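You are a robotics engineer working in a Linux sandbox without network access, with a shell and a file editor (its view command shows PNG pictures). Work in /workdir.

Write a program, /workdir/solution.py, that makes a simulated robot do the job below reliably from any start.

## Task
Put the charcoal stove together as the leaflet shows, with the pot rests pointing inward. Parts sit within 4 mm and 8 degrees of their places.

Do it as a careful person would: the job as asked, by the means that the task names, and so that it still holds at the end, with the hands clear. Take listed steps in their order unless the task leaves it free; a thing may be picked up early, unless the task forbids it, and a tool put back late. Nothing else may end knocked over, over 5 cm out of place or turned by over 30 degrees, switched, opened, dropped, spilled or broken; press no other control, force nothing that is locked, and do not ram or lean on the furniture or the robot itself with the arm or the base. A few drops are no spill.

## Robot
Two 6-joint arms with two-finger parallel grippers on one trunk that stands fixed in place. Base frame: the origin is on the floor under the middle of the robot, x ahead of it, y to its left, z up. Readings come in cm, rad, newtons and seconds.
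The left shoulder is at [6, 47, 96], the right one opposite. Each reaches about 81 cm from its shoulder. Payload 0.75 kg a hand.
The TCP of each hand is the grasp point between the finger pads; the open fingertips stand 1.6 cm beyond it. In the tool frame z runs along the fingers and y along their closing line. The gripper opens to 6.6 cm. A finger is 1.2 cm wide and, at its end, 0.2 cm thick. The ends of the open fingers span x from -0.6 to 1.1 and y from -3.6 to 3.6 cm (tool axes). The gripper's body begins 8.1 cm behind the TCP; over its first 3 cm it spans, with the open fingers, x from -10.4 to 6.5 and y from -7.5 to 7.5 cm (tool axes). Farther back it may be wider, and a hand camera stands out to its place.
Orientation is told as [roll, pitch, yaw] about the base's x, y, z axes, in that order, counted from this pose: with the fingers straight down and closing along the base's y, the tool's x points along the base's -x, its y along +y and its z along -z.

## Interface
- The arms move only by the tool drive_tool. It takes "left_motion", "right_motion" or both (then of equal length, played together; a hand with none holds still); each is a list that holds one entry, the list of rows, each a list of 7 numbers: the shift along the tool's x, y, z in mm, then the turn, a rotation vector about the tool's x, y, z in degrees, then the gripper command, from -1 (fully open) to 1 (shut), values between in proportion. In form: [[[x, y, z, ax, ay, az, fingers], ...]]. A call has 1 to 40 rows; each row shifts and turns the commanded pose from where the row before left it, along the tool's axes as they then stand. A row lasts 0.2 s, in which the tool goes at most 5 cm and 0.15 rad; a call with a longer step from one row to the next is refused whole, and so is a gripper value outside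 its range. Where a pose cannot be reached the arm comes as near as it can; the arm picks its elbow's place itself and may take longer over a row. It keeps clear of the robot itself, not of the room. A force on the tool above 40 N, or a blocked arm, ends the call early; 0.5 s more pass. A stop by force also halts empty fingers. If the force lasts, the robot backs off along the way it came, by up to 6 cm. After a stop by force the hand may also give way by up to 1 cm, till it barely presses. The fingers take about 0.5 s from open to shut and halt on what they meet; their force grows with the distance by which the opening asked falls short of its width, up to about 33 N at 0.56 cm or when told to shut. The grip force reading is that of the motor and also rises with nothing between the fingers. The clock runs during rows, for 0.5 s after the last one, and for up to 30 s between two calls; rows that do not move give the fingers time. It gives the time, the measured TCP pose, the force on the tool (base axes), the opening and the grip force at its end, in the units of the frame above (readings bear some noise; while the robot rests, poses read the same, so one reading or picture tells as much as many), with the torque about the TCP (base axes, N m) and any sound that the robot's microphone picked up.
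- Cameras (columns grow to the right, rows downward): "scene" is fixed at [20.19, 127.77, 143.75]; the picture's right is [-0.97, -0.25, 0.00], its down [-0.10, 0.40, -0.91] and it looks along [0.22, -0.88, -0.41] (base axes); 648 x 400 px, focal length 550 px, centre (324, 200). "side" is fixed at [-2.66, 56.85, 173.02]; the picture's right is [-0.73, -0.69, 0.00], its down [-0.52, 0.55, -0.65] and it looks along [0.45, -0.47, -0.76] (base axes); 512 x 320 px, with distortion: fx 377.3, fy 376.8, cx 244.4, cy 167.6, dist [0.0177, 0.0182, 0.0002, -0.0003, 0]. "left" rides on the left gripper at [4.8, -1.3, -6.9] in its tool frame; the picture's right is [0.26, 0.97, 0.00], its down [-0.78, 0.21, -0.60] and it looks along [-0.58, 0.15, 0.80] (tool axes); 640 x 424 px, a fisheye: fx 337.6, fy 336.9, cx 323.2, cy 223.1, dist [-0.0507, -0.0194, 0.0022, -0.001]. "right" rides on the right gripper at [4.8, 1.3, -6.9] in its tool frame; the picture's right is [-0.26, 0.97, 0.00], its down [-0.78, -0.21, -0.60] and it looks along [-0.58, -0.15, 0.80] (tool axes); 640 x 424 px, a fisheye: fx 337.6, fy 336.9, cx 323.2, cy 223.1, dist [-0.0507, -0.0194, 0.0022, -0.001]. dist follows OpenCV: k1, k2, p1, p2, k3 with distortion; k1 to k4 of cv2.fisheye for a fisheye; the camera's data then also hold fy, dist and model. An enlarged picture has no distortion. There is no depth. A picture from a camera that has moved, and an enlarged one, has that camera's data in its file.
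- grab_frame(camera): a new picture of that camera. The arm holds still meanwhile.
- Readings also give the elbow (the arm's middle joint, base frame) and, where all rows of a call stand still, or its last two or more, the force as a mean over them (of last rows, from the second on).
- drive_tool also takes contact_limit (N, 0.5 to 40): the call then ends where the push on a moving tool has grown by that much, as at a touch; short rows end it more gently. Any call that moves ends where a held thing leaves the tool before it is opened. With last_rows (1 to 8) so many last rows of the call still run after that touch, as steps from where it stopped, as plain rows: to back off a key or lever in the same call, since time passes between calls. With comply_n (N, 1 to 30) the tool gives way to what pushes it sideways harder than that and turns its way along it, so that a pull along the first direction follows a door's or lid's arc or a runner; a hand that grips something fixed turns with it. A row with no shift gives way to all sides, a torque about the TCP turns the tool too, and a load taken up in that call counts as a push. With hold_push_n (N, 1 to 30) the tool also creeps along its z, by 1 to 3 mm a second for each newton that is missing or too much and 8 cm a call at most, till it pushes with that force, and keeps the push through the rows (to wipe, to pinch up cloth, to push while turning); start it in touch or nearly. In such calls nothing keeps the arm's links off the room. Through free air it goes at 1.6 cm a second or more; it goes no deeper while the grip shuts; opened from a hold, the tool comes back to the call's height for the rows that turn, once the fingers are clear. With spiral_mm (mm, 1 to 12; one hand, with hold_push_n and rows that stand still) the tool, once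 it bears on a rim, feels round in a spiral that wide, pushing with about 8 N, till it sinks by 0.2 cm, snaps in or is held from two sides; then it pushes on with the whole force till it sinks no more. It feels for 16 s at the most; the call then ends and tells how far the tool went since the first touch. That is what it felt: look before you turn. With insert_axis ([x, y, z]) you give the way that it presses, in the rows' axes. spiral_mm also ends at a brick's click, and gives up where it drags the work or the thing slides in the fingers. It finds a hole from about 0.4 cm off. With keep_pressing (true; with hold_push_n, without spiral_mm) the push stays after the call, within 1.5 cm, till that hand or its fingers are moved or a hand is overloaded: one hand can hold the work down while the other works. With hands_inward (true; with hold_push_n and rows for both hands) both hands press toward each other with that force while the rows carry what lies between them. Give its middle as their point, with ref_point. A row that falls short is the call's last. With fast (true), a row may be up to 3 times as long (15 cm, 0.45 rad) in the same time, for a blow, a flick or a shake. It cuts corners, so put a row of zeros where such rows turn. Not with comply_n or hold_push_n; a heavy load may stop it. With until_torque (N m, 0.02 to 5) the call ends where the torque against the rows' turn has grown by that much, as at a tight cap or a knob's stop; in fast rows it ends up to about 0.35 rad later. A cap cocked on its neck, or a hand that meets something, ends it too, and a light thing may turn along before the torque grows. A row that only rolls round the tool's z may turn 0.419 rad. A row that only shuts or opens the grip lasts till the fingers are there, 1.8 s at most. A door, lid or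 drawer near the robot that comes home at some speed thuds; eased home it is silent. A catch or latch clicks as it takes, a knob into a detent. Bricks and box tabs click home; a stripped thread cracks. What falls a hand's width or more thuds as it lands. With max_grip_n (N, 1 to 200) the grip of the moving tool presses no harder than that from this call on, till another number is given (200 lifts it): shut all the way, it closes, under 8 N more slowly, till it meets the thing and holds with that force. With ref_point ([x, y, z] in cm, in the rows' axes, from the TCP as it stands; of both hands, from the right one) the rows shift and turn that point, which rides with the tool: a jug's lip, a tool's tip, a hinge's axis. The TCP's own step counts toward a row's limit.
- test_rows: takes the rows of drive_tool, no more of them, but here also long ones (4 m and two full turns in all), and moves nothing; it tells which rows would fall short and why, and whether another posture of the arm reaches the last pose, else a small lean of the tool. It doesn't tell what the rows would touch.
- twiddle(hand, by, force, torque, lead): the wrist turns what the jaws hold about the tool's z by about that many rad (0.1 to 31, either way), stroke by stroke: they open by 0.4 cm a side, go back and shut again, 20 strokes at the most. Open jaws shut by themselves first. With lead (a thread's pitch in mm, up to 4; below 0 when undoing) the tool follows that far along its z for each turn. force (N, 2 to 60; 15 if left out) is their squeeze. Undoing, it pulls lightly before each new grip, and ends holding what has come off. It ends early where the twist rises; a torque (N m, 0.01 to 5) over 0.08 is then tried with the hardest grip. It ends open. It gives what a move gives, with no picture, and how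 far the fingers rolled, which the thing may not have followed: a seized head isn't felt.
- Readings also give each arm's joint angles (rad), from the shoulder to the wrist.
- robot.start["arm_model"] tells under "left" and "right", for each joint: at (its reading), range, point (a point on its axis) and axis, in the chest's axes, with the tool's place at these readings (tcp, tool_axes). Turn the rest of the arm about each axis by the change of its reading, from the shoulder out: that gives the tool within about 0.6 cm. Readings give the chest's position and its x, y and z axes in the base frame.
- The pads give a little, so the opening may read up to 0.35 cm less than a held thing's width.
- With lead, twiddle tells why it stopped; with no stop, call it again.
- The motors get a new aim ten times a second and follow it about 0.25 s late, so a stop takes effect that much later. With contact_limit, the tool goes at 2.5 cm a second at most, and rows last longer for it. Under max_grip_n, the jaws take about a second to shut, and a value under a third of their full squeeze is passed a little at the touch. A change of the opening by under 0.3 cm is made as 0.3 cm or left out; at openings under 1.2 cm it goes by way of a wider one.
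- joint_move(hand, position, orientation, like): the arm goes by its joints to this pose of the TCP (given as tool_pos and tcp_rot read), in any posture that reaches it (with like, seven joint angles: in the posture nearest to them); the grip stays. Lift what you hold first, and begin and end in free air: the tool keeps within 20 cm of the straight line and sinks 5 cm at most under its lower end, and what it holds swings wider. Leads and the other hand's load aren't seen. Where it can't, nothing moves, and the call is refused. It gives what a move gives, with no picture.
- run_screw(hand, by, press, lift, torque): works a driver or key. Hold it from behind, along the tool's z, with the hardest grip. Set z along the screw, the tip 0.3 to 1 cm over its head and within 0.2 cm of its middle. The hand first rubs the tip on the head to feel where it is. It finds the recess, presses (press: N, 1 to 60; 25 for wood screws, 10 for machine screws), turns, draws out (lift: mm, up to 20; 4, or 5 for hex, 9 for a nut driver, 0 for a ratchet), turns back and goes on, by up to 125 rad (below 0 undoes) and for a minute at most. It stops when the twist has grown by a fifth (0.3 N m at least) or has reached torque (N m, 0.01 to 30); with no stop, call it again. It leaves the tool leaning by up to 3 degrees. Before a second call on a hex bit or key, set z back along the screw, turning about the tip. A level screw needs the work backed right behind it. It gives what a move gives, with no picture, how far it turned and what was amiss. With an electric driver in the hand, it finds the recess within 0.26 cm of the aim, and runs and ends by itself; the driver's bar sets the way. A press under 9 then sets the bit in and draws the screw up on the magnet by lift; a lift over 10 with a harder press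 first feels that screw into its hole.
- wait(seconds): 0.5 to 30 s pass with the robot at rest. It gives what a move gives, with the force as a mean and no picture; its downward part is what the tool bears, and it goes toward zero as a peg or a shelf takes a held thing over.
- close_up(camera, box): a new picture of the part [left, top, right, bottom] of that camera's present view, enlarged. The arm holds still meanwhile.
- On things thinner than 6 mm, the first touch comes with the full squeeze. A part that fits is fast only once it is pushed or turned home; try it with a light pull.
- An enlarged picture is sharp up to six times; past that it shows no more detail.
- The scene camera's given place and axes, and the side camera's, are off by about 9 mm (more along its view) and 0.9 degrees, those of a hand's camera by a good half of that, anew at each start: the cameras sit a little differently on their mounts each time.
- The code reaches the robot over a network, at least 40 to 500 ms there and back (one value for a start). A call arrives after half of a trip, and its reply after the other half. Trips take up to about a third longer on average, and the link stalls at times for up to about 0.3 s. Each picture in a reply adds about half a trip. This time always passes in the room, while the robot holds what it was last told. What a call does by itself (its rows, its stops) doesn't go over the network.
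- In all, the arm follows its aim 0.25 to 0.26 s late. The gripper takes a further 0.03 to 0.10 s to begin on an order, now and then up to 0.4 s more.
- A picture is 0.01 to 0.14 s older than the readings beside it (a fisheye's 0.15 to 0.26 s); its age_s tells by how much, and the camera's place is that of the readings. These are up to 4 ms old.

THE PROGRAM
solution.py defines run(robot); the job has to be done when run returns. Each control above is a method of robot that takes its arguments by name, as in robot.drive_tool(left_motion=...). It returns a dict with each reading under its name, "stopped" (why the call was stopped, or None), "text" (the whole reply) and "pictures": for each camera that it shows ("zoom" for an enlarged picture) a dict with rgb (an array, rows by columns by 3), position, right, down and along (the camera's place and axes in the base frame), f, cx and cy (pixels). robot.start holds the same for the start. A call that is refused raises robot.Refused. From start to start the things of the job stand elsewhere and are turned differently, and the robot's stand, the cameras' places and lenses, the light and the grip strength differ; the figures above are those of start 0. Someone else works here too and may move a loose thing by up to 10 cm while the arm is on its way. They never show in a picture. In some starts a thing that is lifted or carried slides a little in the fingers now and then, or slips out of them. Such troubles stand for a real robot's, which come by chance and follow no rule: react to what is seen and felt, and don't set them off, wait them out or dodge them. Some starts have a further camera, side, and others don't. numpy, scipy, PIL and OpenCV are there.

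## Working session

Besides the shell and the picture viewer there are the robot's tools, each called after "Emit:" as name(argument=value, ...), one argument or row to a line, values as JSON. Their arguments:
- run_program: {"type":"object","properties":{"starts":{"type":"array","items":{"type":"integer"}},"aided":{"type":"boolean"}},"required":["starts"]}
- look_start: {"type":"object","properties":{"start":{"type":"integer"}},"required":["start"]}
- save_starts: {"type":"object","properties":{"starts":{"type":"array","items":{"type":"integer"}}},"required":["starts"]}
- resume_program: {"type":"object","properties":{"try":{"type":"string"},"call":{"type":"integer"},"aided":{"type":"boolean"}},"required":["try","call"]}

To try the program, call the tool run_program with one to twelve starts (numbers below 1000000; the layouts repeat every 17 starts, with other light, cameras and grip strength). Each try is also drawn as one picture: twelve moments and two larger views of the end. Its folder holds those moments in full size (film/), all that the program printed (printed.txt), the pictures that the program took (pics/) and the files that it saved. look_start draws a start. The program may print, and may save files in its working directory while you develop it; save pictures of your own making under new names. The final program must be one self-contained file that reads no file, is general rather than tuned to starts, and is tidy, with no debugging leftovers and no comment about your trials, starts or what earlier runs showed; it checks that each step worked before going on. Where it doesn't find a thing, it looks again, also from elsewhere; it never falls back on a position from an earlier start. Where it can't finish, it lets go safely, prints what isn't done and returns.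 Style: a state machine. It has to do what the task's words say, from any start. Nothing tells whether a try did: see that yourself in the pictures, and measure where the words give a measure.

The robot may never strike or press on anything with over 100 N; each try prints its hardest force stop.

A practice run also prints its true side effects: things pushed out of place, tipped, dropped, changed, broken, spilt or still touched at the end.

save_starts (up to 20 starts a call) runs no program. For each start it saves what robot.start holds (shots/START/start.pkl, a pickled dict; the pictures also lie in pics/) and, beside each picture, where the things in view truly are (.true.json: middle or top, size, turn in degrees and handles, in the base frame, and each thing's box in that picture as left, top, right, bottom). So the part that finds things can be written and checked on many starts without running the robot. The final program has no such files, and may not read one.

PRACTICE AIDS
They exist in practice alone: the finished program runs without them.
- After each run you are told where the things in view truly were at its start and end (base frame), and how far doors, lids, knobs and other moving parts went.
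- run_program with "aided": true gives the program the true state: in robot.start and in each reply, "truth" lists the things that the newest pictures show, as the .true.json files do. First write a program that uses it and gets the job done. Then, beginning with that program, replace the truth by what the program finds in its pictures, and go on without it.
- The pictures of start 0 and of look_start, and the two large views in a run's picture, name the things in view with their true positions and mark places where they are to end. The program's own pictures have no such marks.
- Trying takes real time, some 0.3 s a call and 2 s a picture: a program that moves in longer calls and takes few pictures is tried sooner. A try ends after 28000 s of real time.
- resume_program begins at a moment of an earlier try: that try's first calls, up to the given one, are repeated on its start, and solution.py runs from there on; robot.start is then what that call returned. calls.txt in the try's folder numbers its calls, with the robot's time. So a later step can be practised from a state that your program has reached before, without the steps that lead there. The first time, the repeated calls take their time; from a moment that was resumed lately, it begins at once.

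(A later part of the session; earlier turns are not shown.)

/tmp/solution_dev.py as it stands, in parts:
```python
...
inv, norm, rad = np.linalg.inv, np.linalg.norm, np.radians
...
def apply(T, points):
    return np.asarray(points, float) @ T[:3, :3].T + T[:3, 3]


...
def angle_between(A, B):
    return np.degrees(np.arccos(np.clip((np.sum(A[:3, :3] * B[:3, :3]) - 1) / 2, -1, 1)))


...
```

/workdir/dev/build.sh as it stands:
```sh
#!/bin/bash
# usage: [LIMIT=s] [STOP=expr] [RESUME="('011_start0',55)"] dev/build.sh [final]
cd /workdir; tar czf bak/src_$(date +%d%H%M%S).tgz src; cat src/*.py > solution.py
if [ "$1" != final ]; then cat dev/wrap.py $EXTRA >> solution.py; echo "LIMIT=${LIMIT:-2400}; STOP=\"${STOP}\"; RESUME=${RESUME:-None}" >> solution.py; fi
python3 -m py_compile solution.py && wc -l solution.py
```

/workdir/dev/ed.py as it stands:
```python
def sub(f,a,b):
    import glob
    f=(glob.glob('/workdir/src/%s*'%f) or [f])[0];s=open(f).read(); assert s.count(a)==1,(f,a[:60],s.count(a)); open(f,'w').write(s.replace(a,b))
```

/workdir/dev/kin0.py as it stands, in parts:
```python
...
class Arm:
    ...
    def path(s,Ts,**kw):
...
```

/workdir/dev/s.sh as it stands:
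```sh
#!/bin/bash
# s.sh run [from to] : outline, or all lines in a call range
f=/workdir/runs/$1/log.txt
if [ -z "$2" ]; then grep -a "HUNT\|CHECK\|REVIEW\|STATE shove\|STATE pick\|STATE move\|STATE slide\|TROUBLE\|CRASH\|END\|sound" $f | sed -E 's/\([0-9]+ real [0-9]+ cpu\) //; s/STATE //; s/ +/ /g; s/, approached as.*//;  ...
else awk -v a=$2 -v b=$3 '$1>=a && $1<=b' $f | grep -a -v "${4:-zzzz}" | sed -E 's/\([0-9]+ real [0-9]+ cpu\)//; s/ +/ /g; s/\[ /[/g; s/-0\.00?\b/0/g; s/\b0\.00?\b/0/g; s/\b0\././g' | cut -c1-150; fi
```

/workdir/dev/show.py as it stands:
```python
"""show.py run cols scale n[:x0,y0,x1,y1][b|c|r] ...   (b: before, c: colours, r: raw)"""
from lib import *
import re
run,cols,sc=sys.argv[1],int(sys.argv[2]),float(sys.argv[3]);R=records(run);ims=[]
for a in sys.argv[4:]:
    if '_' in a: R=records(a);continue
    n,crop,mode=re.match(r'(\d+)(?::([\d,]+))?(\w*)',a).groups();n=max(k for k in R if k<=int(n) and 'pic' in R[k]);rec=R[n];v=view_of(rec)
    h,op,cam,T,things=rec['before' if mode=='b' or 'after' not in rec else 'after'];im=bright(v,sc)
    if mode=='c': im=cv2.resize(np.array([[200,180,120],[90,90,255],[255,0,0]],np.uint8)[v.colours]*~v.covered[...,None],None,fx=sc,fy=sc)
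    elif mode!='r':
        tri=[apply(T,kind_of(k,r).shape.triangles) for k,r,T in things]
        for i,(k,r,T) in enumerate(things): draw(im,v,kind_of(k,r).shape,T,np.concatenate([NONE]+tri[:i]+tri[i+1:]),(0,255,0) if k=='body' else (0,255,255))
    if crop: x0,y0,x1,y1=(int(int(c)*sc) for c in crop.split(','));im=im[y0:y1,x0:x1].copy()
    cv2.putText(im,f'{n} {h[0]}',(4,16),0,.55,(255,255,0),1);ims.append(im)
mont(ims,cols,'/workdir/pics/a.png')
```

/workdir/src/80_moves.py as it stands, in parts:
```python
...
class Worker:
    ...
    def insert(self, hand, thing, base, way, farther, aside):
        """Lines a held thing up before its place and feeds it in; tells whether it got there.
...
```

```bash
cd /workdir; cat > /tmp/e.py <<'E'
import sys;sys.path.insert(0,'/workdir/dev')
from ed import sub
sub('60','''    """Whether a thing is within some cm of a pose, or else within its kind's margin; a cm counts as 20 degrees."""
    offset = max(norm(apply(thing.local - T, thing.kind.middle)), angle_between(T, thing.local) / 20)
    return offset < (within or thing.kind.margin)
''','''    """Whether a thing is within some cm of a pose, or else within its kind's margin.

    A cm counts as 20 degrees. A seat bears a part up, so an offset downward is mostly the pictures' and counts half.
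    """
    x, y, z = apply(thing.local - T, thing.kind.middle)
    return max(norm((x, y, max(z, z / 2))), angle_between(T, thing.local) / 20) < (within or thing.kind.margin)
''')
E
python3 /tmp/e.py; LIMIT=1500 RESUME="('039_start60',375)" dev/build.sh
```

```text
2566 solution.py
```

Emit:
resume_program(
  try="039_start60",
  call=375,
  aided=true,
)

```text
start 60: the program ran to its end; ended at 791 s after 54 calls; force stops 0; side effects: none; picture: runs/043_start60/film.png
truly, at the start (base frame, cm): ash pan middle [32.2, -14.1, 75.2], turned 178.0 degrees; air shutter middle [37.0, -35.0, 78.9], turned -90.0 degrees; cast grate middle [33.7, 22.2, 75.2], turned -81.0 degrees; clay lining middle [59.7, 24.6, 77.8], turned 103.0 degrees; clay lining middle [62.4, 38.6, 77.8], turned -96.0 degrees; clay lining middle [36.3, 46.2, 77.8], turned 158.0 degrees; pot rest middle [53.4, -24.0, 78.5], turned 0.0 degrees; pot rest middle [53.4, -30.0, 78.5], turned 0.0 degrees; pot rest middle [53.4, -36.0, 78.5], turned 0.0 degrees; stove body middle [53.5, 0.0, 81.3], turned -90.0 degrees
truly, at the end (base frame, cm): ash pan middle [30.0, -7.3, 77.4], turned -54.0 degrees; air shutter middle [26.0, -10.3, 79.9], turned 126.0 degrees; cast grate middle [36.0, -3.1, 83.2], turned 126.0 degrees; clay lining middle [41.8, -6.0, 86.4], turned -24.0 degrees; clay lining middle [30.8, -7.0, 86.4], turned -143.0 degrees; clay lining middle [35.5, 3.2, 86.4], turned 96.0 degrees; pot rest middle [43.1, 1.8, 88.7], turned 36.0 degrees; pot rest middle [36.9, -11.7, 88.7], turned -84.0 degrees; pot rest middle [28.3, 0.4, 88.7], turned 156.0 degrees
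The stove is put together.
```

```bash
cd /workdir; LIMIT=3600 dev/build.sh; cat dev/ends.py; tail -2 dev/ends.txt
```

```text
2566 solution.py
"""seat errors (mm, deg) from the true end places: start, then x y yaw of pan, shutter, grate, 3 linings, 3 rests"""
import numpy as np,sys
u=lambda a:np.array([np.cos(np.radians(a)),np.sin(np.radians(a))])
w=lambda a,p:(a+p/2)%p-p/2
for l in open('/workdir/dev/ends.txt'):
    s,*v=l.split()
    if int(s)<int(sys.argv[1]): continue
    v=np.array(v,float).reshape(9,3);c=v[6:,:2].mean(0);r=v[:,:2]-c;ang=np.degrees(np.arctan2(r[:,1],r[:,0]))
    a=ang[6]+w(np.r_[ang[6:],v[6:,2]]-ang[6],120).mean();out=[]
    for k,R in enumerate([7.4,12.53,0,6.57,6.57,6.57,8.65,8.65,8.65]):
        b=ang[k]-w(ang[k]-a-60*(k<6),120)
        out.append('%.1f/%.0f'%(10*np.linalg.norm(r[k]-R*u(b)),abs(w(v[k,2]-a,30))))
    print(s,'pan',out[0],'shut',out[1],'grate',out[2],'lin',*out[3:6],'rests',*out[6:])
70 34.2 -2.6 -136 30.6 1.0 -135 39.3 -7.9 44 37.5 -14.4 -104 34.5 -3.2 133 45.7 -6.4 13 30.9 -10.2 -166 45.2 -14.1 -46 41.5 0.3 74
71 29.2 -0.7 -126 25.0 2.2 -126 35.0 -5.1 53 34.1 -11.7 -99 29.7 -1.2 145 40.9 -2.6 24 41.9 -10.2 -36 27.1 -8.6 -156 35.9 3.4 84
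```

Emit:
run_program(
  starts=[72,73,74,75,76,77,78,79,80,81,82,83],
  aided=false,
)

```text
start 72: the program ran to its end; ended at 651 s after 444 calls; force stops 0; side effects: none; picture: runs/044_start72/film.png
truly, at the start (base frame, cm): ash pan middle [38.6, -22.0, 75.2], turned -105.0 degrees; air shutter middle [37.0, -35.0, 78.9], turned -90.0 degrees; cast grate middle [35.0, 22.4, 75.2], turned 177.0 degrees; clay lining middle [60.6, 22.7, 77.8], turned -67.0 degrees; clay lining middle [55.0, 39.3, 77.8], turned 134.0 degrees; clay lining middle [35.0, 39.8, 77.8], turned -20.0 degrees; pot rest middle [53.4, -24.0, 78.5], turned 0.0 degrees; pot rest middle [53.4, -30.0, 78.5], turned 0.0 degrees; pot rest middle [53.4, -36.0, 78.5], turned 0.0 degrees; stove body middle [53.5, 0.0, 81.3], turned -90.0 degrees
truly, at the end (base frame, cm): ash pan middle [29.1, -0.1, 77.4], turned -126.0 degrees; air shutter middle [25.2, 3.0, 79.9], turned 54.0 degrees; cast grate middle [35.2, -4.3, 83.2], turned 54.0 degrees; clay lining middle [34.6, -10.6, 86.4], turned -97.0 degrees; clay lining middle [30.1, -0.5, 86.4], turned 144.0 degrees; clay lining middle [41.1, -1.7, 86.4], turned 26.0 degrees; pot rest middle [27.4, -7.8, 88.7], turned -156.0 degrees; pot rest middle [42.2, -9.3, 88.7], turned -36.0 degrees; pot rest middle [36.1, 4.2, 88.7], turned 84.0 degrees
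The stove is put together.

start 73: the program ran to its end; ended at 677 s after 441 calls; force stops 0; side effects: none; picture: runs/044_start73/film.png
truly, at the start (base frame, cm): ash pan middle [39.7, -24.9, 75.2], turned -91.0 degrees; air shutter middle [37.0, -40.0, 78.9], turned -90.0 degrees; cast grate middle [32.1, -3.9, 75.2], turned -2.0 degrees; clay lining middle [45.1, 21.3, 77.8], turned 85.0 degrees; clay lining middle [55.3, 36.1, 77.8], turned 169.0 degrees; clay lining middle [37.9, 37.6, 77.8], turned 43.0 degrees; pot rest middle [53.4, -29.0, 78.5], turned 0.0 degrees; pot rest middle [53.4, -35.0, 78.5], turned 0.0 degrees; pot rest middle [53.4, -41.0, 78.5], turned 0.0 degrees; stove body middle [53.5, -5.0, 81.3], turned -90.0 degrees
truly, at the end (base frame, cm): ash pan middle [31.5, 4.0, 77.4], turned -145.0 degrees; air shutter middle [28.5, 8.1, 79.9], turned -144.0 degrees; cast grate middle [35.8, -2.2, 83.2], turned 36.0 degrees; clay lining middle [32.0, 3.3, 86.4], turned 125.0 degrees; clay lining middle [42.1, -1.4, 86.4], turned 7.0 degrees; clay lining middle [33.2, -7.9, 86.4], turned -114.0 degrees; pot rest middle [40.8, -9.0, 88.7], turned -54.0 degrees; pot rest middle [27.2, -3.0, 88.7], turned -174.0 degrees; pot rest middle [39.2, 5.8, 88.7], turned 66.0 degrees
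The stove is put together.

start 74: the program ran to its end; ended at 653 s after 479 calls; force stops 0; side effects: none; picture: runs/044_start74/film.png
truly, at the start (base frame, cm): ash pan middle [37.6, -17.1, 75.2], turned -73.0 degrees; air shutter middle [37.0, -30.0, 78.9], turned -90.0 degrees; cast grate middle [31.2, 3.9, 75.2], turned 137.0 degrees; clay lining middle [56.3, 30.9, 77.8], turned -86.0 degrees; clay lining middle [57.4, 47.9, 77.8], turned 34.0 degrees; clay lining middle [35.1, 38.8, 77.8], turned -167.0 degrees; pot rest middle [53.4, -19.0, 78.5], turned 0.0 degrees; pot rest middle [53.4, -25.0, 78.5], turned 0.0 degrees; pot rest middle [53.4, -31.0, 78.5], turned 0.0 degrees; stove body middle [53.5, 5.0, 81.3], turned -90.0 degrees
truly, at the end (base frame, cm): ash pan middle [29.5, -8.1, 77.4], turned -54.0 degrees; air shutter middle [25.3, -10.9, 79.9], turned 126.0 degrees; cast grate middle [35.4, -3.6, 83.2], turned -54.0 degrees; clay lining middle [29.9, -7.4, 86.4], turned -145.0 degrees; clay lining middle [41.1, -6.3, 86.4], turned -24.0 degrees; clay lining middle [34.6, 2.8, 86.4], turned 97.0 degrees; pot rest middle [27.5, -0.1, 88.7], turned 156.0 degrees; pot rest middle [36.2, -12.2, 88.7], turned -84.0 degrees; pot rest middle [42.3, 1.3, 88.7], turned 36.0 degrees
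The stove is put together.

start 75: the program ran to its end; ended at 716 s after 483 calls; force stops 0; side effects: none; picture: runs/044_start75/film.png
truly, at the start (base frame, cm): ash pan middle [33.5, -21.0, 75.2], turned -79.0 degrees; air shutter middle [37.0, -35.0, 78.9], turned -90.0 degrees; cast grate middle [32.8, 7.2, 75.2], turned -97.0 degrees; clay lining middle [52.4, 21.3, 77.8], turned -103.0 degrees; clay lining middle [49.9, 46.1, 77.8], turned 138.0 degrees; clay lining middle [31.0, 26.1, 77.8], turned -4.0 degrees; pot rest middle [53.4, -24.0, 78.5], turned 0.0 degrees; pot rest middle [53.4, -30.0, 78.5], turned 0.0 degrees; pot rest middle [53.4, -36.0, 78.5], turned 0.0 degrees; stove body middle [53.5, 0.0, 81.3], turned -90.0 degrees
truly, at the end (base frame, cm): ash pan middle [29.0, -7.9, 77.4], turned -54.0 degrees; air shutter middle [25.0, -10.8, 79.9], turned -54.0 degrees; cast grate middle [34.9, -3.6, 83.2], turned 126.0 degrees; clay lining middle [29.7, -7.5, 86.4], turned -145.0 degrees; clay lining middle [34.4, 2.6, 86.4], turned 95.0 degrees; clay lining middle [41.0, -6.4, 86.4], turned -24.0 degrees; pot rest middle [35.9, -12.3, 88.7], turned -84.0 degrees; pot rest middle [27.2, -0.2, 88.7], turned 156.0 degrees; pot rest middle [42.0, 1.3, 88.7], turned 36.0 degrees
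The stove is put together.

start 76: the program ran to its end; ended at 876 s after 560 calls; force stops 0; side effects: none; picture: runs/044_start76/film.png
truly, at the start (base frame, cm): ash pan middle [63.6, -27.6, 75.2], turned -4.0 degrees; air shutter middle [37.0, -35.0, 78.9], turned -90.0 degrees; cast grate middle [30.2, 4.9, 75.2], turned 84.0 degrees; clay lining middle [67.1, 21.6, 77.8], turned -110.0 degrees; clay lining middle [62.9, 38.2, 77.8], turned -65.0 degrees; clay lining middle [35.7, 30.6, 77.8], turned 90.0 degrees; pot rest middle [53.4, -24.0, 78.5], turned 0.0 degrees; pot rest middle [53.4, -30.0, 78.5], turned 0.0 degrees; pot rest middle [53.4, -36.0, 78.5], turned 0.0 degrees; stove body middle [53.5, 0.0, 81.3], turned -90.0 degrees
truly, at the end (base frame, cm): ash pan middle [30.3, -3.3, 77.4], turned -136.0 degrees; air shutter middle [26.8, 0.5, 79.9], turned 45.0 degrees; cast grate middle [35.6, -8.3, 83.2], turned -136.0 degrees; clay lining middle [41.9, -6.5, 86.4], turned 17.0 degrees; clay lining middle [34.0, -14.8, 86.4], turned -105.0 degrees; clay lining middle [31.1, -3.8, 86.4], turned 134.0 degrees; pot rest middle [27.3, -10.7, 88.7], turned -165.0 degrees; pot rest middle [41.6, -14.6, 88.7], turned -45.0 degrees; pot rest middle [37.9, -0.2, 88.7], turned 75.0 degrees
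The stove is put together.

start 77: the program ran to its end; ended at 678 s after 486 calls; force stops 0; side effects: none; picture: runs/044_start77/film.png
truly, at the start (base frame, cm): ash pan middle [32.2, -14.2, 75.2], turned 178.0 degrees; air shutter middle [37.0, -35.0, 78.9], turned -90.0 degrees; cast grate middle [33.7, 22.1, 75.2], turned -81.0 degrees; clay lining middle [59.7, 24.5, 77.8], turned 103.0 degrees; clay lining middle [62.4, 38.6, 77.8], turned -96.0 degrees; clay lining middle [36.4, 46.2, 77.8], turned 158.0 degrees; pot rest middle [53.4, -24.0, 78.5], turned 0.0 degrees; pot rest middle [53.4, -30.0, 78.5], turned 0.0 degrees; pot rest middle [53.4, -36.0, 78.5], turned 0.0 degrees; stove body middle [53.5, 0.0, 81.3], turned -90.0 degrees
truly, at the end (base frame, cm): ash pan middle [30.5, -7.3, 77.4], turned -54.0 degrees; air shutter middle [26.6, -10.2, 79.9], turned 126.0 degrees; cast grate middle [36.8, -3.0, 83.2], turned 126.0 degrees; clay lining middle [42.7, -5.7, 86.4], turned -27.0 degrees; clay lining middle [31.4, -6.7, 86.4], turned -143.0 degrees; clay lining middle [35.9, 3.5, 86.4], turned 96.0 degrees; pot rest middle [28.9, 0.5, 88.7], turned 156.0 degrees; pot rest middle [37.5, -11.5, 88.7], turned -84.0 degrees; pot rest middle [43.7, 2.0, 88.7], turned 36.0 degrees
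Trouble: stopped in row 6 (right hand): the held thing left the tool; the commanded pose is now the measured one
The stove is put together.

start 78: the program ran to its end; ended at 1039 s after 625 calls; force stops 1, the hardest at 40 N; side effects: none; picture: runs/044_start78/film.png
truly, at the start (base frame, cm): ash pan middle [34.0, -16.5, 75.2], turned -85.0 degrees; air shutter middle [37.0, -30.0, 78.9], turned -90.0 degrees; cast grate middle [30.5, 3.5, 75.2], turned -98.0 degrees; clay lining middle [60.5, 32.2, 77.8], turned -68.0 degrees; clay lining middle [45.6, 50.6, 77.8], turned 87.0 degrees; clay lining middle [39.0, 35.1, 77.8], turned -5.0 degrees; pot rest middle [53.4, -19.0, 78.5], turned 0.0 degrees; pot rest middle [53.4, -25.0, 78.5], turned 0.0 degrees; pot rest middle [53.4, -31.0, 78.5], turned 0.0 degrees; stove body middle [53.5, 5.0, 81.3], turned -90.0 degrees
truly, at the end (base frame, cm): ash pan middle [30.1, -2.5, 77.4], turned -126.0 degrees; air shutter middle [26.1, 0.7, 79.9], turned 54.0 degrees; cast grate middle [36.2, -6.6, 83.2], turned -127.0 degrees; clay lining middle [35.5, -13.0, 86.4], turned -97.0 degrees; clay lining middle [31.0, -2.6, 86.4], turned 143.0 degrees; clay lining middle [42.2, -4.1, 86.4], turned 22.0 degrees; pot rest middle [28.3, -10.2, 88.7], turned -156.0 degrees; pot rest middle [43.1, -11.8, 88.7], turned -36.0 degrees; pot rest middle [37.1, 1.9, 88.7], turned 84.0 degrees
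Trouble: stopped in row 5 (left hand): the held thing left the tool; the commanded pose is now the measured one
Trouble: stopped in row 4 (left hand): the force on the tool passed its limit at 40 N (the readings are from after the stop); the commanded pose is now the measured one
Trouble: stopped in row 5 (left hand): the held thing left the tool; the commanded pose is now the measured one
The stove is put together.

start 79: the program ran to its end; ended at 719 s after 521 calls; force stops 0; side effects: none; picture: runs/044_start79/film.png
truly, at the start (base frame, cm): ash pan middle [39.6, -6.5, 75.2], turned -2.0 degrees; air shutter middle [42.0, -30.0, 78.9], turned -90.0 degrees; cast grate middle [35.9, 24.9, 75.2], turned -76.0 degrees; clay lining middle [63.1, 27.7, 77.8], turned 94.0 degrees; clay lining middle [53.3, 49.2, 77.8], turned -8.0 degrees; clay lining middle [34.8, 47.3, 77.8], turned 160.0 degrees; pot rest middle [58.4, -19.0, 78.5], turned 0.0 degrees; pot rest middle [58.4, -25.0, 78.5], turned 0.0 degrees; pot rest middle [58.4, -31.0, 78.5], turned 0.0 degrees; stove body middle [58.5, 5.0, 81.3], turned -90.0 degrees
truly, at the end (base frame, cm): ash pan middle [33.9, -0.8, 77.4], turned -136.0 degrees; air shutter middle [30.5, 3.0, 79.9], turned -136.0 degrees; cast grate middle [39.1, -5.9, 83.2], turned 44.0 degrees; clay lining middle [45.5, -4.3, 86.4], turned 16.0 degrees; clay lining middle [37.4, -12.3, 86.4], turned -107.0 degrees; clay lining middle [34.7, -1.4, 86.4], turned 134.0 degrees; pot rest middle [30.8, -8.0, 88.7], turned -166.0 degrees; pot rest middle [45.1, -12.2, 88.7], turned -46.0 degrees; pot rest middle [41.5, 2.3, 88.7], turned 74.0 degrees
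The stove is put together.

start 80: the program ran to its end; ended at 934 s after 629 calls; force stops 0; side effects: none; picture: runs/044_start80/film.png
truly, at the start (base frame, cm): ash pan middle [32.6, -12.7, 75.2], turned 169.0 degrees; air shutter middle [37.0, -35.0, 78.9], turned -90.0 degrees; cast grate middle [32.3, 20.8, 75.2], turned 4.0 degrees; clay lining middle [55.1, 19.1, 77.8], turned -90.0 degrees; clay lining middle [65.2, 37.5, 77.8], turned 71.0 degrees; clay lining middle [44.9, 44.8, 77.8], turned -93.0 degrees; pot rest middle [53.4, -24.0, 78.5], turned 0.0 degrees; pot rest middle [53.4, -30.0, 78.5], turned 0.0 degrees; pot rest middle [53.4, -36.0, 78.5], turned 0.0 degrees; stove body middle [53.5, 0.0, 81.3], turned -90.0 degrees
truly, at the end (base frame, cm): ash pan middle [30.1, -1.6, 77.4], turned -135.0 degrees; air shutter middle [26.6, 2.1, 79.9], turned 45.0 degrees; cast grate middle [35.5, -6.8, 83.2], turned 44.0 degrees; clay lining middle [33.6, -13.0, 86.4], turned -106.0 degrees; clay lining middle [41.8, -5.2, 86.4], turned 13.0 degrees; clay lining middle [30.9, -2.1, 86.4], turned 134.0 degrees; pot rest middle [41.5, -12.8, 88.7], turned -45.0 degrees; pot rest middle [27.1, -8.9, 88.7], turned -165.0 degrees; pot rest middle [37.6, 1.6, 88.7], turned 75.0 degrees
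Trouble: stopped in row 6 (right hand): the held thing left the tool; the commanded pose is now the measured one
Trouble: stopped in row 6 (left hand): the held thing left the tool; the commanded pose is now the measured one
Trouble: the lining isn't where it was
Trouble: stopped in row 6 (left hand): the held thing left the tool; the commanded pose is now the measured one
The stove is put together.

start 81: the program ran to its end; ended at 616 s after 426 calls; force stops 0; side effects: none; picture: runs/044_start81/film.png
truly, at the start (base frame, cm): ash pan middle [35.7, -23.2, 75.2], turned -81.0 degrees; air shutter middle [37.0, -35.0, 78.9], turned -90.0 degrees; cast grate middle [39.3, 25.4, 75.2], turned -99.0 degrees; clay lining middle [56.7, 26.3, 77.8], turned 97.0 degrees; clay lining middle [51.0, 42.5, 77.8], turned 142.0 degrees; clay lining middle [31.2, 43.2, 77.8], turned 27.0 degrees; pot rest middle [53.4, -24.0, 78.5], turned 0.0 degrees; pot rest middle [53.4, -30.0, 78.5], turned 0.0 degrees; pot rest middle [53.4, -36.0, 78.5], turned 0.0 degrees; stove body middle [53.5, 0.0, 81.3], turned -90.0 degrees
truly, at the end (base frame, cm): ash pan middle [29.6, -7.9, 77.4], turned -54.0 degrees; air shutter middle [25.4, -10.9, 79.9], turned 126.0 degrees; cast grate middle [35.5, -3.5, 83.2], turned 127.0 degrees; clay lining middle [34.9, 3.0, 86.4], turned 96.0 degrees; clay lining middle [41.6, -6.2, 86.4], turned -24.0 degrees; clay lining middle [30.4, -7.3, 86.4], turned -145.0 degrees; pot rest middle [36.4, -12.0, 88.7], turned -84.0 degrees; pot rest middle [27.7, 0.0, 88.7], turned 156.0 degrees; pot rest middle [42.4, 1.6, 88.7], turned 36.0 degrees
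The stove is put together.

start 82: the program ran to its end; ended at 774 s after 507 calls; force stops 0; side effects: none; picture: runs/044_start82/film.png
truly, at the start (base frame, cm): ash pan middle [63.1, -34.0, 75.2], turned 2.0 degrees; air shutter middle [37.0, -35.0, 78.9], turned -90.0 degrees; cast grate middle [31.0, 7.3, 75.2], turned -105.0 degrees; clay lining middle [65.5, 23.9, 77.8], turned 100.0 degrees; clay lining middle [53.6, 39.7, 77.8], turned 51.0 degrees; clay lining middle [33.2, 36.9, 77.8], turned -115.0 degrees; pot rest middle [53.4, -24.0, 78.5], turned 0.0 degrees; pot rest middle [53.4, -30.0, 78.5], turned 0.0 degrees; pot rest middle [53.4, -36.0, 78.5], turned 0.0 degrees; stove body middle [53.5, 0.0, 81.3], turned -90.0 degrees
truly, at the end (base frame, cm): ash pan middle [30.7, -2.5, 77.4], turned -135.0 degrees; air shutter middle [27.3, 1.1, 79.9], turned 44.0 degrees; cast grate middle [35.9, -7.8, 83.2], turned -136.0 degrees; clay lining middle [31.4, -3.1, 86.4], turned 133.0 degrees; clay lining middle [42.2, -6.0, 86.4], turned 18.0 degrees; clay lining middle [34.1, -14.0, 86.4], turned -106.0 degrees; pot rest middle [41.9, -14.0, 88.7], turned -46.0 degrees; pot rest middle [27.5, -10.0, 88.7], turned -166.0 degrees; pot rest middle [38.1, 0.4, 88.7], turned 74.0 degrees
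The stove is put together.

start 83: the program ran to its end; ended at 990 s after 553 calls; force stops 0; side effects: none; picture: runs/044_start83/film.png
truly, at the start (base frame, cm): ash pan middle [40.0, -32.2, 75.2], turned -173.0 degrees; air shutter middle [47.0, -40.0, 78.9], turned -90.0 degrees; cast grate middle [40.7, -8.1, 75.2], turned -69.0 degrees; clay lining middle [63.2, 17.9, 77.8], turned -68.0 degrees; clay lining middle [59.1, 35.7, 77.8], turned -143.0 degrees; clay lining middle [42.6, 20.5, 77.8], turned 19.0 degrees; pot rest middle [63.4, -29.0, 78.5], turned 0.0 degrees; pot rest middle [63.4, -35.0, 78.5], turned 0.0 degrees; pot rest middle [63.4, -41.0, 78.5], turned 0.0 degrees; stove body middle [63.5, -5.0, 81.3], turned -90.0 degrees
truly, at the end (base frame, cm): ash pan middle [38.9, -10.3, 77.4], turned -64.0 degrees; air shutter middle [34.5, -12.7, 79.9], turned -64.0 degrees; cast grate middle [45.6, -7.2, 83.2], turned -64.0 degrees; clay lining middle [39.9, -10.0, 86.4], turned -154.0 degrees; clay lining middle [46.0, -0.6, 86.4], turned 86.0 degrees; clay lining middle [51.1, -11.0, 86.4], turned -35.0 degrees; pot rest middle [45.0, -15.8, 88.7], turned -94.0 degrees; pot rest middle [53.3, -3.5, 88.7], turned 26.0 degrees; pot rest middle [38.5, -2.4, 88.7], turned 146.0 degrees
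The stove is put together.
```

```bash
cd /workdir; cat >> dev/ends.txt <<'E'
72 29.1 -0.1 -126 25.2 3.0 54 35.2 -4.3 54 34.6 -10.6 -97 30.1 -0.5 144 41.1 -1.7 26 27.4 -7.8 -156 42.2 -9.3 -36 36.1 4.2 84
73 31.5 4.0 -145 28.5 8.1 -144 35.8 -2.2 36 32.0 3.3 125 42.1 -1.4 7 33.2 -7.9 -114 40.8 -9.0 -54 27.2 -3.0 -174 39.2 5.8 66
74 29.5 -8.1 -54 25.3 -10.9 126 35.4 -3.6 -54 29.9 -7.4 -145 41.1 -6.3 -24 34.6 2.8 97 27.5 -0.1 156 36.2 -12.2 -84 42.3 1.3 36
75 29.0 -7.9 -54 25.0 -10.8 -54 34.9 -3.6 126 29.7 -7.5 -145 34.4 2.6 95 41.0 -6.4 -24 35.9 -12.3 -84 27.2 -0.2 156 42.0 1.3 36
76 30.3 -3.3 -136 26.8 0.5 45 35.6 -8.3 -136 41.9 -6.5 17 34.0 -14.8 -105 31.1 -3.8 134 27.3 -10.7 -165 41.6 -14.6 -45 37.9 -0.2 75
77 30.5 -7.3 -54 26.6 -10.2 126 36.8 -3.0 126 42.7 -5.7 -27 31.4 -6.7 -143 35.9 3.5 96 28.9 0.5 156 37.5 -11.5 -84 43.7 2.0 36
78 30.1 -2.5 -126 26.1 0.7 54 36.2 -6.6 -127 35.5 -13.0 -97 31.0 -2.6 143 42.2 -4.1 22 28.3 -10.2 -156 43.1 -11.8 -36 37.1 1.9 84
79 33.9 -0.8 -136 30.5 3.0 -136 39.1 -5.9 44 45.5 -4.3 16 37.4 -12.3 -107 34.7 -1.4 134 30.8 -8.0 -166 45.1 -12.2 -46 41.5 2.3 74
80 30.1 -1.6 -135 26.6 2.1 45 35.5 -6.8 44 33.6 -13.0 -106 41.8 -5.2 13 30.9 -2.1 134 41.5 -12.8 -45 27.1 -8.9 -165 37.6 1.6 75
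81 29.6 -7.9 -54 25.4 -10.9 126 35.5 -3.5 127 34.9 3.0 96 41.6 -6.2 -24 30.4 -7.3 -145 36.4 -12.0 -84 27.7 0.0 156 42.4 1.6 36
82 30.7 -2.5 -135 27.3 1.1 44 35.9 -7.8 -136 31.4 -3.1 133 42.2 -6.0 18 34.1 -14.0 -106 41.9 -14.0 -46 27.5 -10.0 -166 38.1 0.4 74
83 38.9 -10.3 -64 34.5 -12.7 -64 45.6 -7.2 -64 39.9 -10.0 -154 46.0 -0.6 86 51.1 -11.0 -35 45.0 -15.8 -94 53.3 -3.5 26 38.5 -2.4 146
E
dev/py ends.py 72; grep -h INSERT runs/044_*/log.txt | cut -d' ' -f4- | sort | uniq -c; grep -E "STATE|TROUBLE|HUNT|!!|INSERT" runs/044_start78/log.txt | cut -c1-190 | sed -n '/left the tool/,$p' | head -60
```

```text
72 pan 2.0/0 shut 1.3/0 grate 0.3/0 lin 2.4/1 2.0/0 1.5/2 rests 0.7/0 0.8/0 1.1/0
73 pan 1.5/1 shut 1.6/0 grate 1.5/0 lin 1.5/1 1.7/1 2.2/0 rests 0.6/0 0.7/0 0.6/0
74 pan 2.0/0 shut 1.6/0 grate 0.9/0 lin 1.5/1 2.3/0 1.0/1 rests 0.6/0 0.7/0 1.1/0
75 pan 1.8/0 shut 3.0/0 grate 1.9/0 lin 0.9/1 2.1/1 0.3/0 rests 0.4/0 0.6/0 0.6/0
76 pan 1.0/1 shut 1.2/0 grate 2.0/1 lin 3.2/2 1.3/0 1.4/1 rests 0.6/0 1.0/0 0.6/0
77 pan 2.0/0 shut 1.4/0 grate 1.0/0 lin 0.1/3 1.5/1 1.4/0 rests 1.0/0 1.3/0 0.6/0
78 pan 1.8/0 shut 0.6/0 grate 1.1/1 lin 2.3/1 2.7/1 0.7/2 rests 0.4/0 0.6/0 0.2/0
79 pan 1.9/0 shut 0.8/0 grate 0.7/0 lin 0.9/2 0.9/1 2.1/0 rests 0.8/0 0.3/0 0.5/0
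80 pan 1.5/0 shut 0.8/0 grate 1.4/1 lin 1.1/1 2.1/2 1.5/1 rests 0.2/0 0.7/0 0.7/0
81 pan 1.1/0 shut 0.7/0 grate 0.3/1 lin 1.1/0 1.2/0 2.1/1 rests 0.7/0 1.1/0 1.0/0
82 pan 0.8/1 shut 2.2/0 grate 0.9/0 lin 1.7/1 2.5/4 2.0/0 rests 0.6/0 0.5/0 1.0/0
83 pan 1.8/0 shut 1.7/0 grate 0.3/0 lin 2.3/0 1.0/0 1.0/1 rests 0.6/0 0.9/0 0.7/0
     12 ash pan (0, 0) True
     12 grate (0, 0) True
     36 lining (0, 0) True
      2 pot rest (0, 0) False
     34 pot rest (0, 0) True
      2 pot rest (0.15, 0) True
      3 shutter (-0.15, 0) True
      3 shutter (0, 0) False
      9 shutter (0, 0) True
      3 shutter (0.15, 0) False
262 415s !! drive_tool left [47.17, 54.05, 92.32] [-0.325, 0.323, 0.0, 1.639, 0.344, 1.281, 2.642] stopped in row 5 (left hand): the held thing left the tool; the commanded pose is now the m
263 416s TROUBLE stopped in row 5 (left hand): the held thing left the tool; the commanded pose is now the measured one
263 416s STATE recover (360 real 35 cpu)
265 419s STATE check (361 real 35 cpu)
270 427s HUNT lining [45. 52. 77.] 18 6.2[0.89 0.87]@[46.5 55.7 75.9]/71
274 440s HUNT lining [46. 56. 76.] 6 6.1[0.89 0.87 0.86 0.8 ]@[46.5 55.7 75.9]/70
274 440s STATE choose (396 real 51 cpu)
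274 440s STATE pick (402 real 54 cpu) lining left to BENCH [34. 56.  2.] cost 34.2 at [46.5 55.7 75.9] tilt 53 [6.2 6.8 6.7]
288 474s STATE put (419 real 55 cpu)
294 489s STATE check (428 real 55 cpu)
297 494s STATE choose (431 real 56 cpu)
297 494s STATE pick (435 real 59 cpu) lining left to BENCH [34. 58.  4.] cost 16.7 at [34.  55.5 76. ] tilt 55 [6.2 6.8 6.9]
307 510s STATE put (445 real 60 cpu)
312 523s !! drive_tool left [30.4, 50.69, 80.21] [0.578, 0.646, 0.0, 2.332, -1.011, 1.319, 0.346] stopped in row 4 (left hand): the force on the tool passed its limit at 40 N (the readings a
313 524s TROUBLE stopped in row 4 (left hand): the force on the tool passed its limit at 40 N (the readings are from after the stop); the commanded pose is now the measured one
313 524s STATE recover (455 real 60 cpu)
314 526s STATE check (457 real 60 cpu)
314 526s STATE choose (457 real 60 cpu)
314 526s STATE put (461 real 64 cpu)
320 544s STATE check (474 real 64 cpu)
323 548s STATE choose (477 real 64 cpu)
323 548s STATE pick (484 real 69 cpu) lining left to BENCH [34. 58.  4.] cost 17.4 at [34.1 55.6 76. ] tilt 52 [6.5 6.8 7.3]
333 569s STATE put (496 real 69 cpu)
339 584s STATE check (507 real 69 cpu)
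342 591s STATE choose (511 real 70 cpu)
342 591s STATE pick (513 real 72 cpu) lining left to body [-7.  0. 13.] cost 2.9 at [34.  58.9 77.7] tilt 21 [ 9.4 -1.2  7.7]
352 611s STATE put (526 real 73 cpu)
368 633s INSERT lining (0, 0) True
370 637s STATE check (550 real 74 cpu)
373 641s STATE choose (553 real 74 cpu)
373 641s STATE pick (557 real 77 cpu) lining left to body [ 3.  6. 13.] cost 5.2 at [38.1 35.6 77.7] tilt 36 [9.4 1.  7.7]
383 660s STATE put (570 real 78 cpu)
384 662s !! drive_tool left [42.64, 35.81, 93.74] [0.021, 0.293, 0.0, 1.721, 0.555, 1.426, -1.548] stopped in row 5 (left hand): the held thing left the tool; the commanded pose is now the m
385 663s TROUBLE stopped in row 5 (left hand): the held thing left the tool; the commanded pose is now the measured one
385 663s STATE recover (572 real 78 cpu)
387 667s STATE check (574 real 78 cpu)
392 674s HUNT lining [39. 35. 77.] 18 6.1[0.87 0.85]@[45.1 37.5 75.9]/71
396 687s HUNT lining [45. 37. 76.] 6 5.9[0.87 0.85 0.86 0.82]@[45.1 37.5 75.9]/71
396 687s STATE choose (605 real 95 cpu)
396 687s STATE pick (607 real 97 cpu) lining left to BENCH [43. 39.  4.] cost 18.4 at [45.1 37.5 75.9] tilt 55 [6.6 6.7 7.5]
406 713s STATE put (622 real 98 cpu)
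416 729s STATE check (635 real 99 cpu)
419 737s STATE choose (640 real 99 cpu)
419 737s STATE pick (641 real 100 cpu) lining left to body [ 3.  6. 13.] cost 6.0 at [42.7 39.2 77.7] tilt 36 [8.9 3.1 7.7]
429 752s STATE put (651 real 101 cpu)
455 783s INSERT lining (0, 0) True
457 787s STATE check (686 real 103 cpu)
462 795s STATE choose (693 real 103 cpu)
462 795s STATE pick (694 real 105 cpu) lining left to body [ 3. -6. 13.] cost 9.7 at [59.7 32.9 77.6] tilt 62 [ 8.2 -4.6  7.5]
472 811s STATE put (704 real 105 cpu)
490 834s INSERT lining (0, 0) True
492 838s STATE check (731 real 107 cpu)
499 850s STATE choose (739 real 108 cpu)
499 850s STATE pick (739 real 108 cpu) pot rest right to body [-4. -8. 15.] cost 0.4 at [ 53.2 -18.5  78.3] tilt 3 [-1.  0.  7.]
512 876s STATE put (753 real 108 cpu)
536 905s INSERT pot rest (0, 0) True
538 909s STATE check (785 real 110 cpu)
541 912s STATE choose (787 real 110 cpu)
541 912s STATE pick (788 real 110 cpu) pot rest right to body [ 9.  0. 15.] cost 0.4 at [ 53.3 -24.5  78.3] tilt 12 [-1.2  0.   6.9]
551 928s STATE put (798 real 110 cpu)
```

```bash
cd /workdir; cp solution.py /tmp/dev_044.py; dev/build.sh final; cp solution.py bak/final_044.py; awk 'length>120' solution.py; dev/s.sh 044_start78 303 322 | cut -c1-170; dev/py show.py 044_start78 3 1 305 307 309 311 316 318
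```

```text
2470 solution.py
303 506s move l [42.3 54.5 76.5] err [.13 -.04 .03] F [5. -. -3.]
304 506s see l lining True [.89] [-.01 -.03 0|0 .1 -.1] 
304 506s off beside .10 short .13
305 508s fingers [('l', 0, 1.64, 28.0)]
306 510s move l [42.2 54.5 80.5] err [-.06 . -.07] F [6. 1. -7.]
307 510s see l lining True [.68 .87] [1.66 -.78 .16|-2.3 -6.0 4.6] grip[.49 -.24 1.11|3.5 6.9 1.4]
307 510s STATE put 
308 518s move l [29.6 51.2 84.5] err [-.17 .11 .18] F [1. -1. -2.]
309 518s see l lining True [.22 .71] [-1.80 .59 -1.24|10.3 6.2 -12.4] grip[.17 -.09 1.41|-1.4 -8.8 6.8]
310 521s move l [30. 50.9 80.3] err [.13 -.12 .2 ] F [-2. . 3.]
311 521s see l lining True [.34 .82] [-.78 .12 -.25|1.9 7.4 -3.4] grip[.04 -.10 1.44|-3.6 -16.1 3.4]
311 521s off beside 1.83 short .19
312 523s !! drive_tool left [30.4, 50.69, 80.21] [.578, .646, 0, 2.332, -1.011, 1.319, .346] stopped in row 4 (left hand): the force on the tool passe
313 524s TROUBLE stopped in row 4 (left hand): the force on the tool passed its limit at 40 N (the readings are from after the stop); the commanded po
313 524s STATE recover 
314 526s move l [30.6 50.5 84.2] err [.14 -.14 .01] F [1. -2. -7.]
314 526s STATE check 
314 526s STATE choose 
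314 526s STATE put 
315 538s move l [42.6 55. 81.4] err [-.34 -.1 -.54] F [2. . -2.]
316 538s see l lining True [.27 .86] [-.67 .34 -.76|5.8 7.5 -2.0] grip[.01 -.02 .05|1.4 -9.5 -1.4]
317 540s move l [43. 55.4 78. ] err [.08 .08 .04] F [-4. -2. -3.]
318 540s see l lining True [.88] [.01 -.01 .01|-.1 0 0] grip[.01 -.02 .06|1.4 -9.4 -1.5]
318 540s off beside .19 short .03
319 542s fingers [('l', 2.74, 2.72, .1)]
320 544s move l [46.6 57.4 81.6] err [.01 .03 -.09] F [-5. -2. 1.]
320 544s STATE check 
321 547s move l [44.6 57. 90.9] err [.1 .08 .23] F [6. 1. -2.]
322 548s fingers [('l', 6.6, 6.6, .1)]
```

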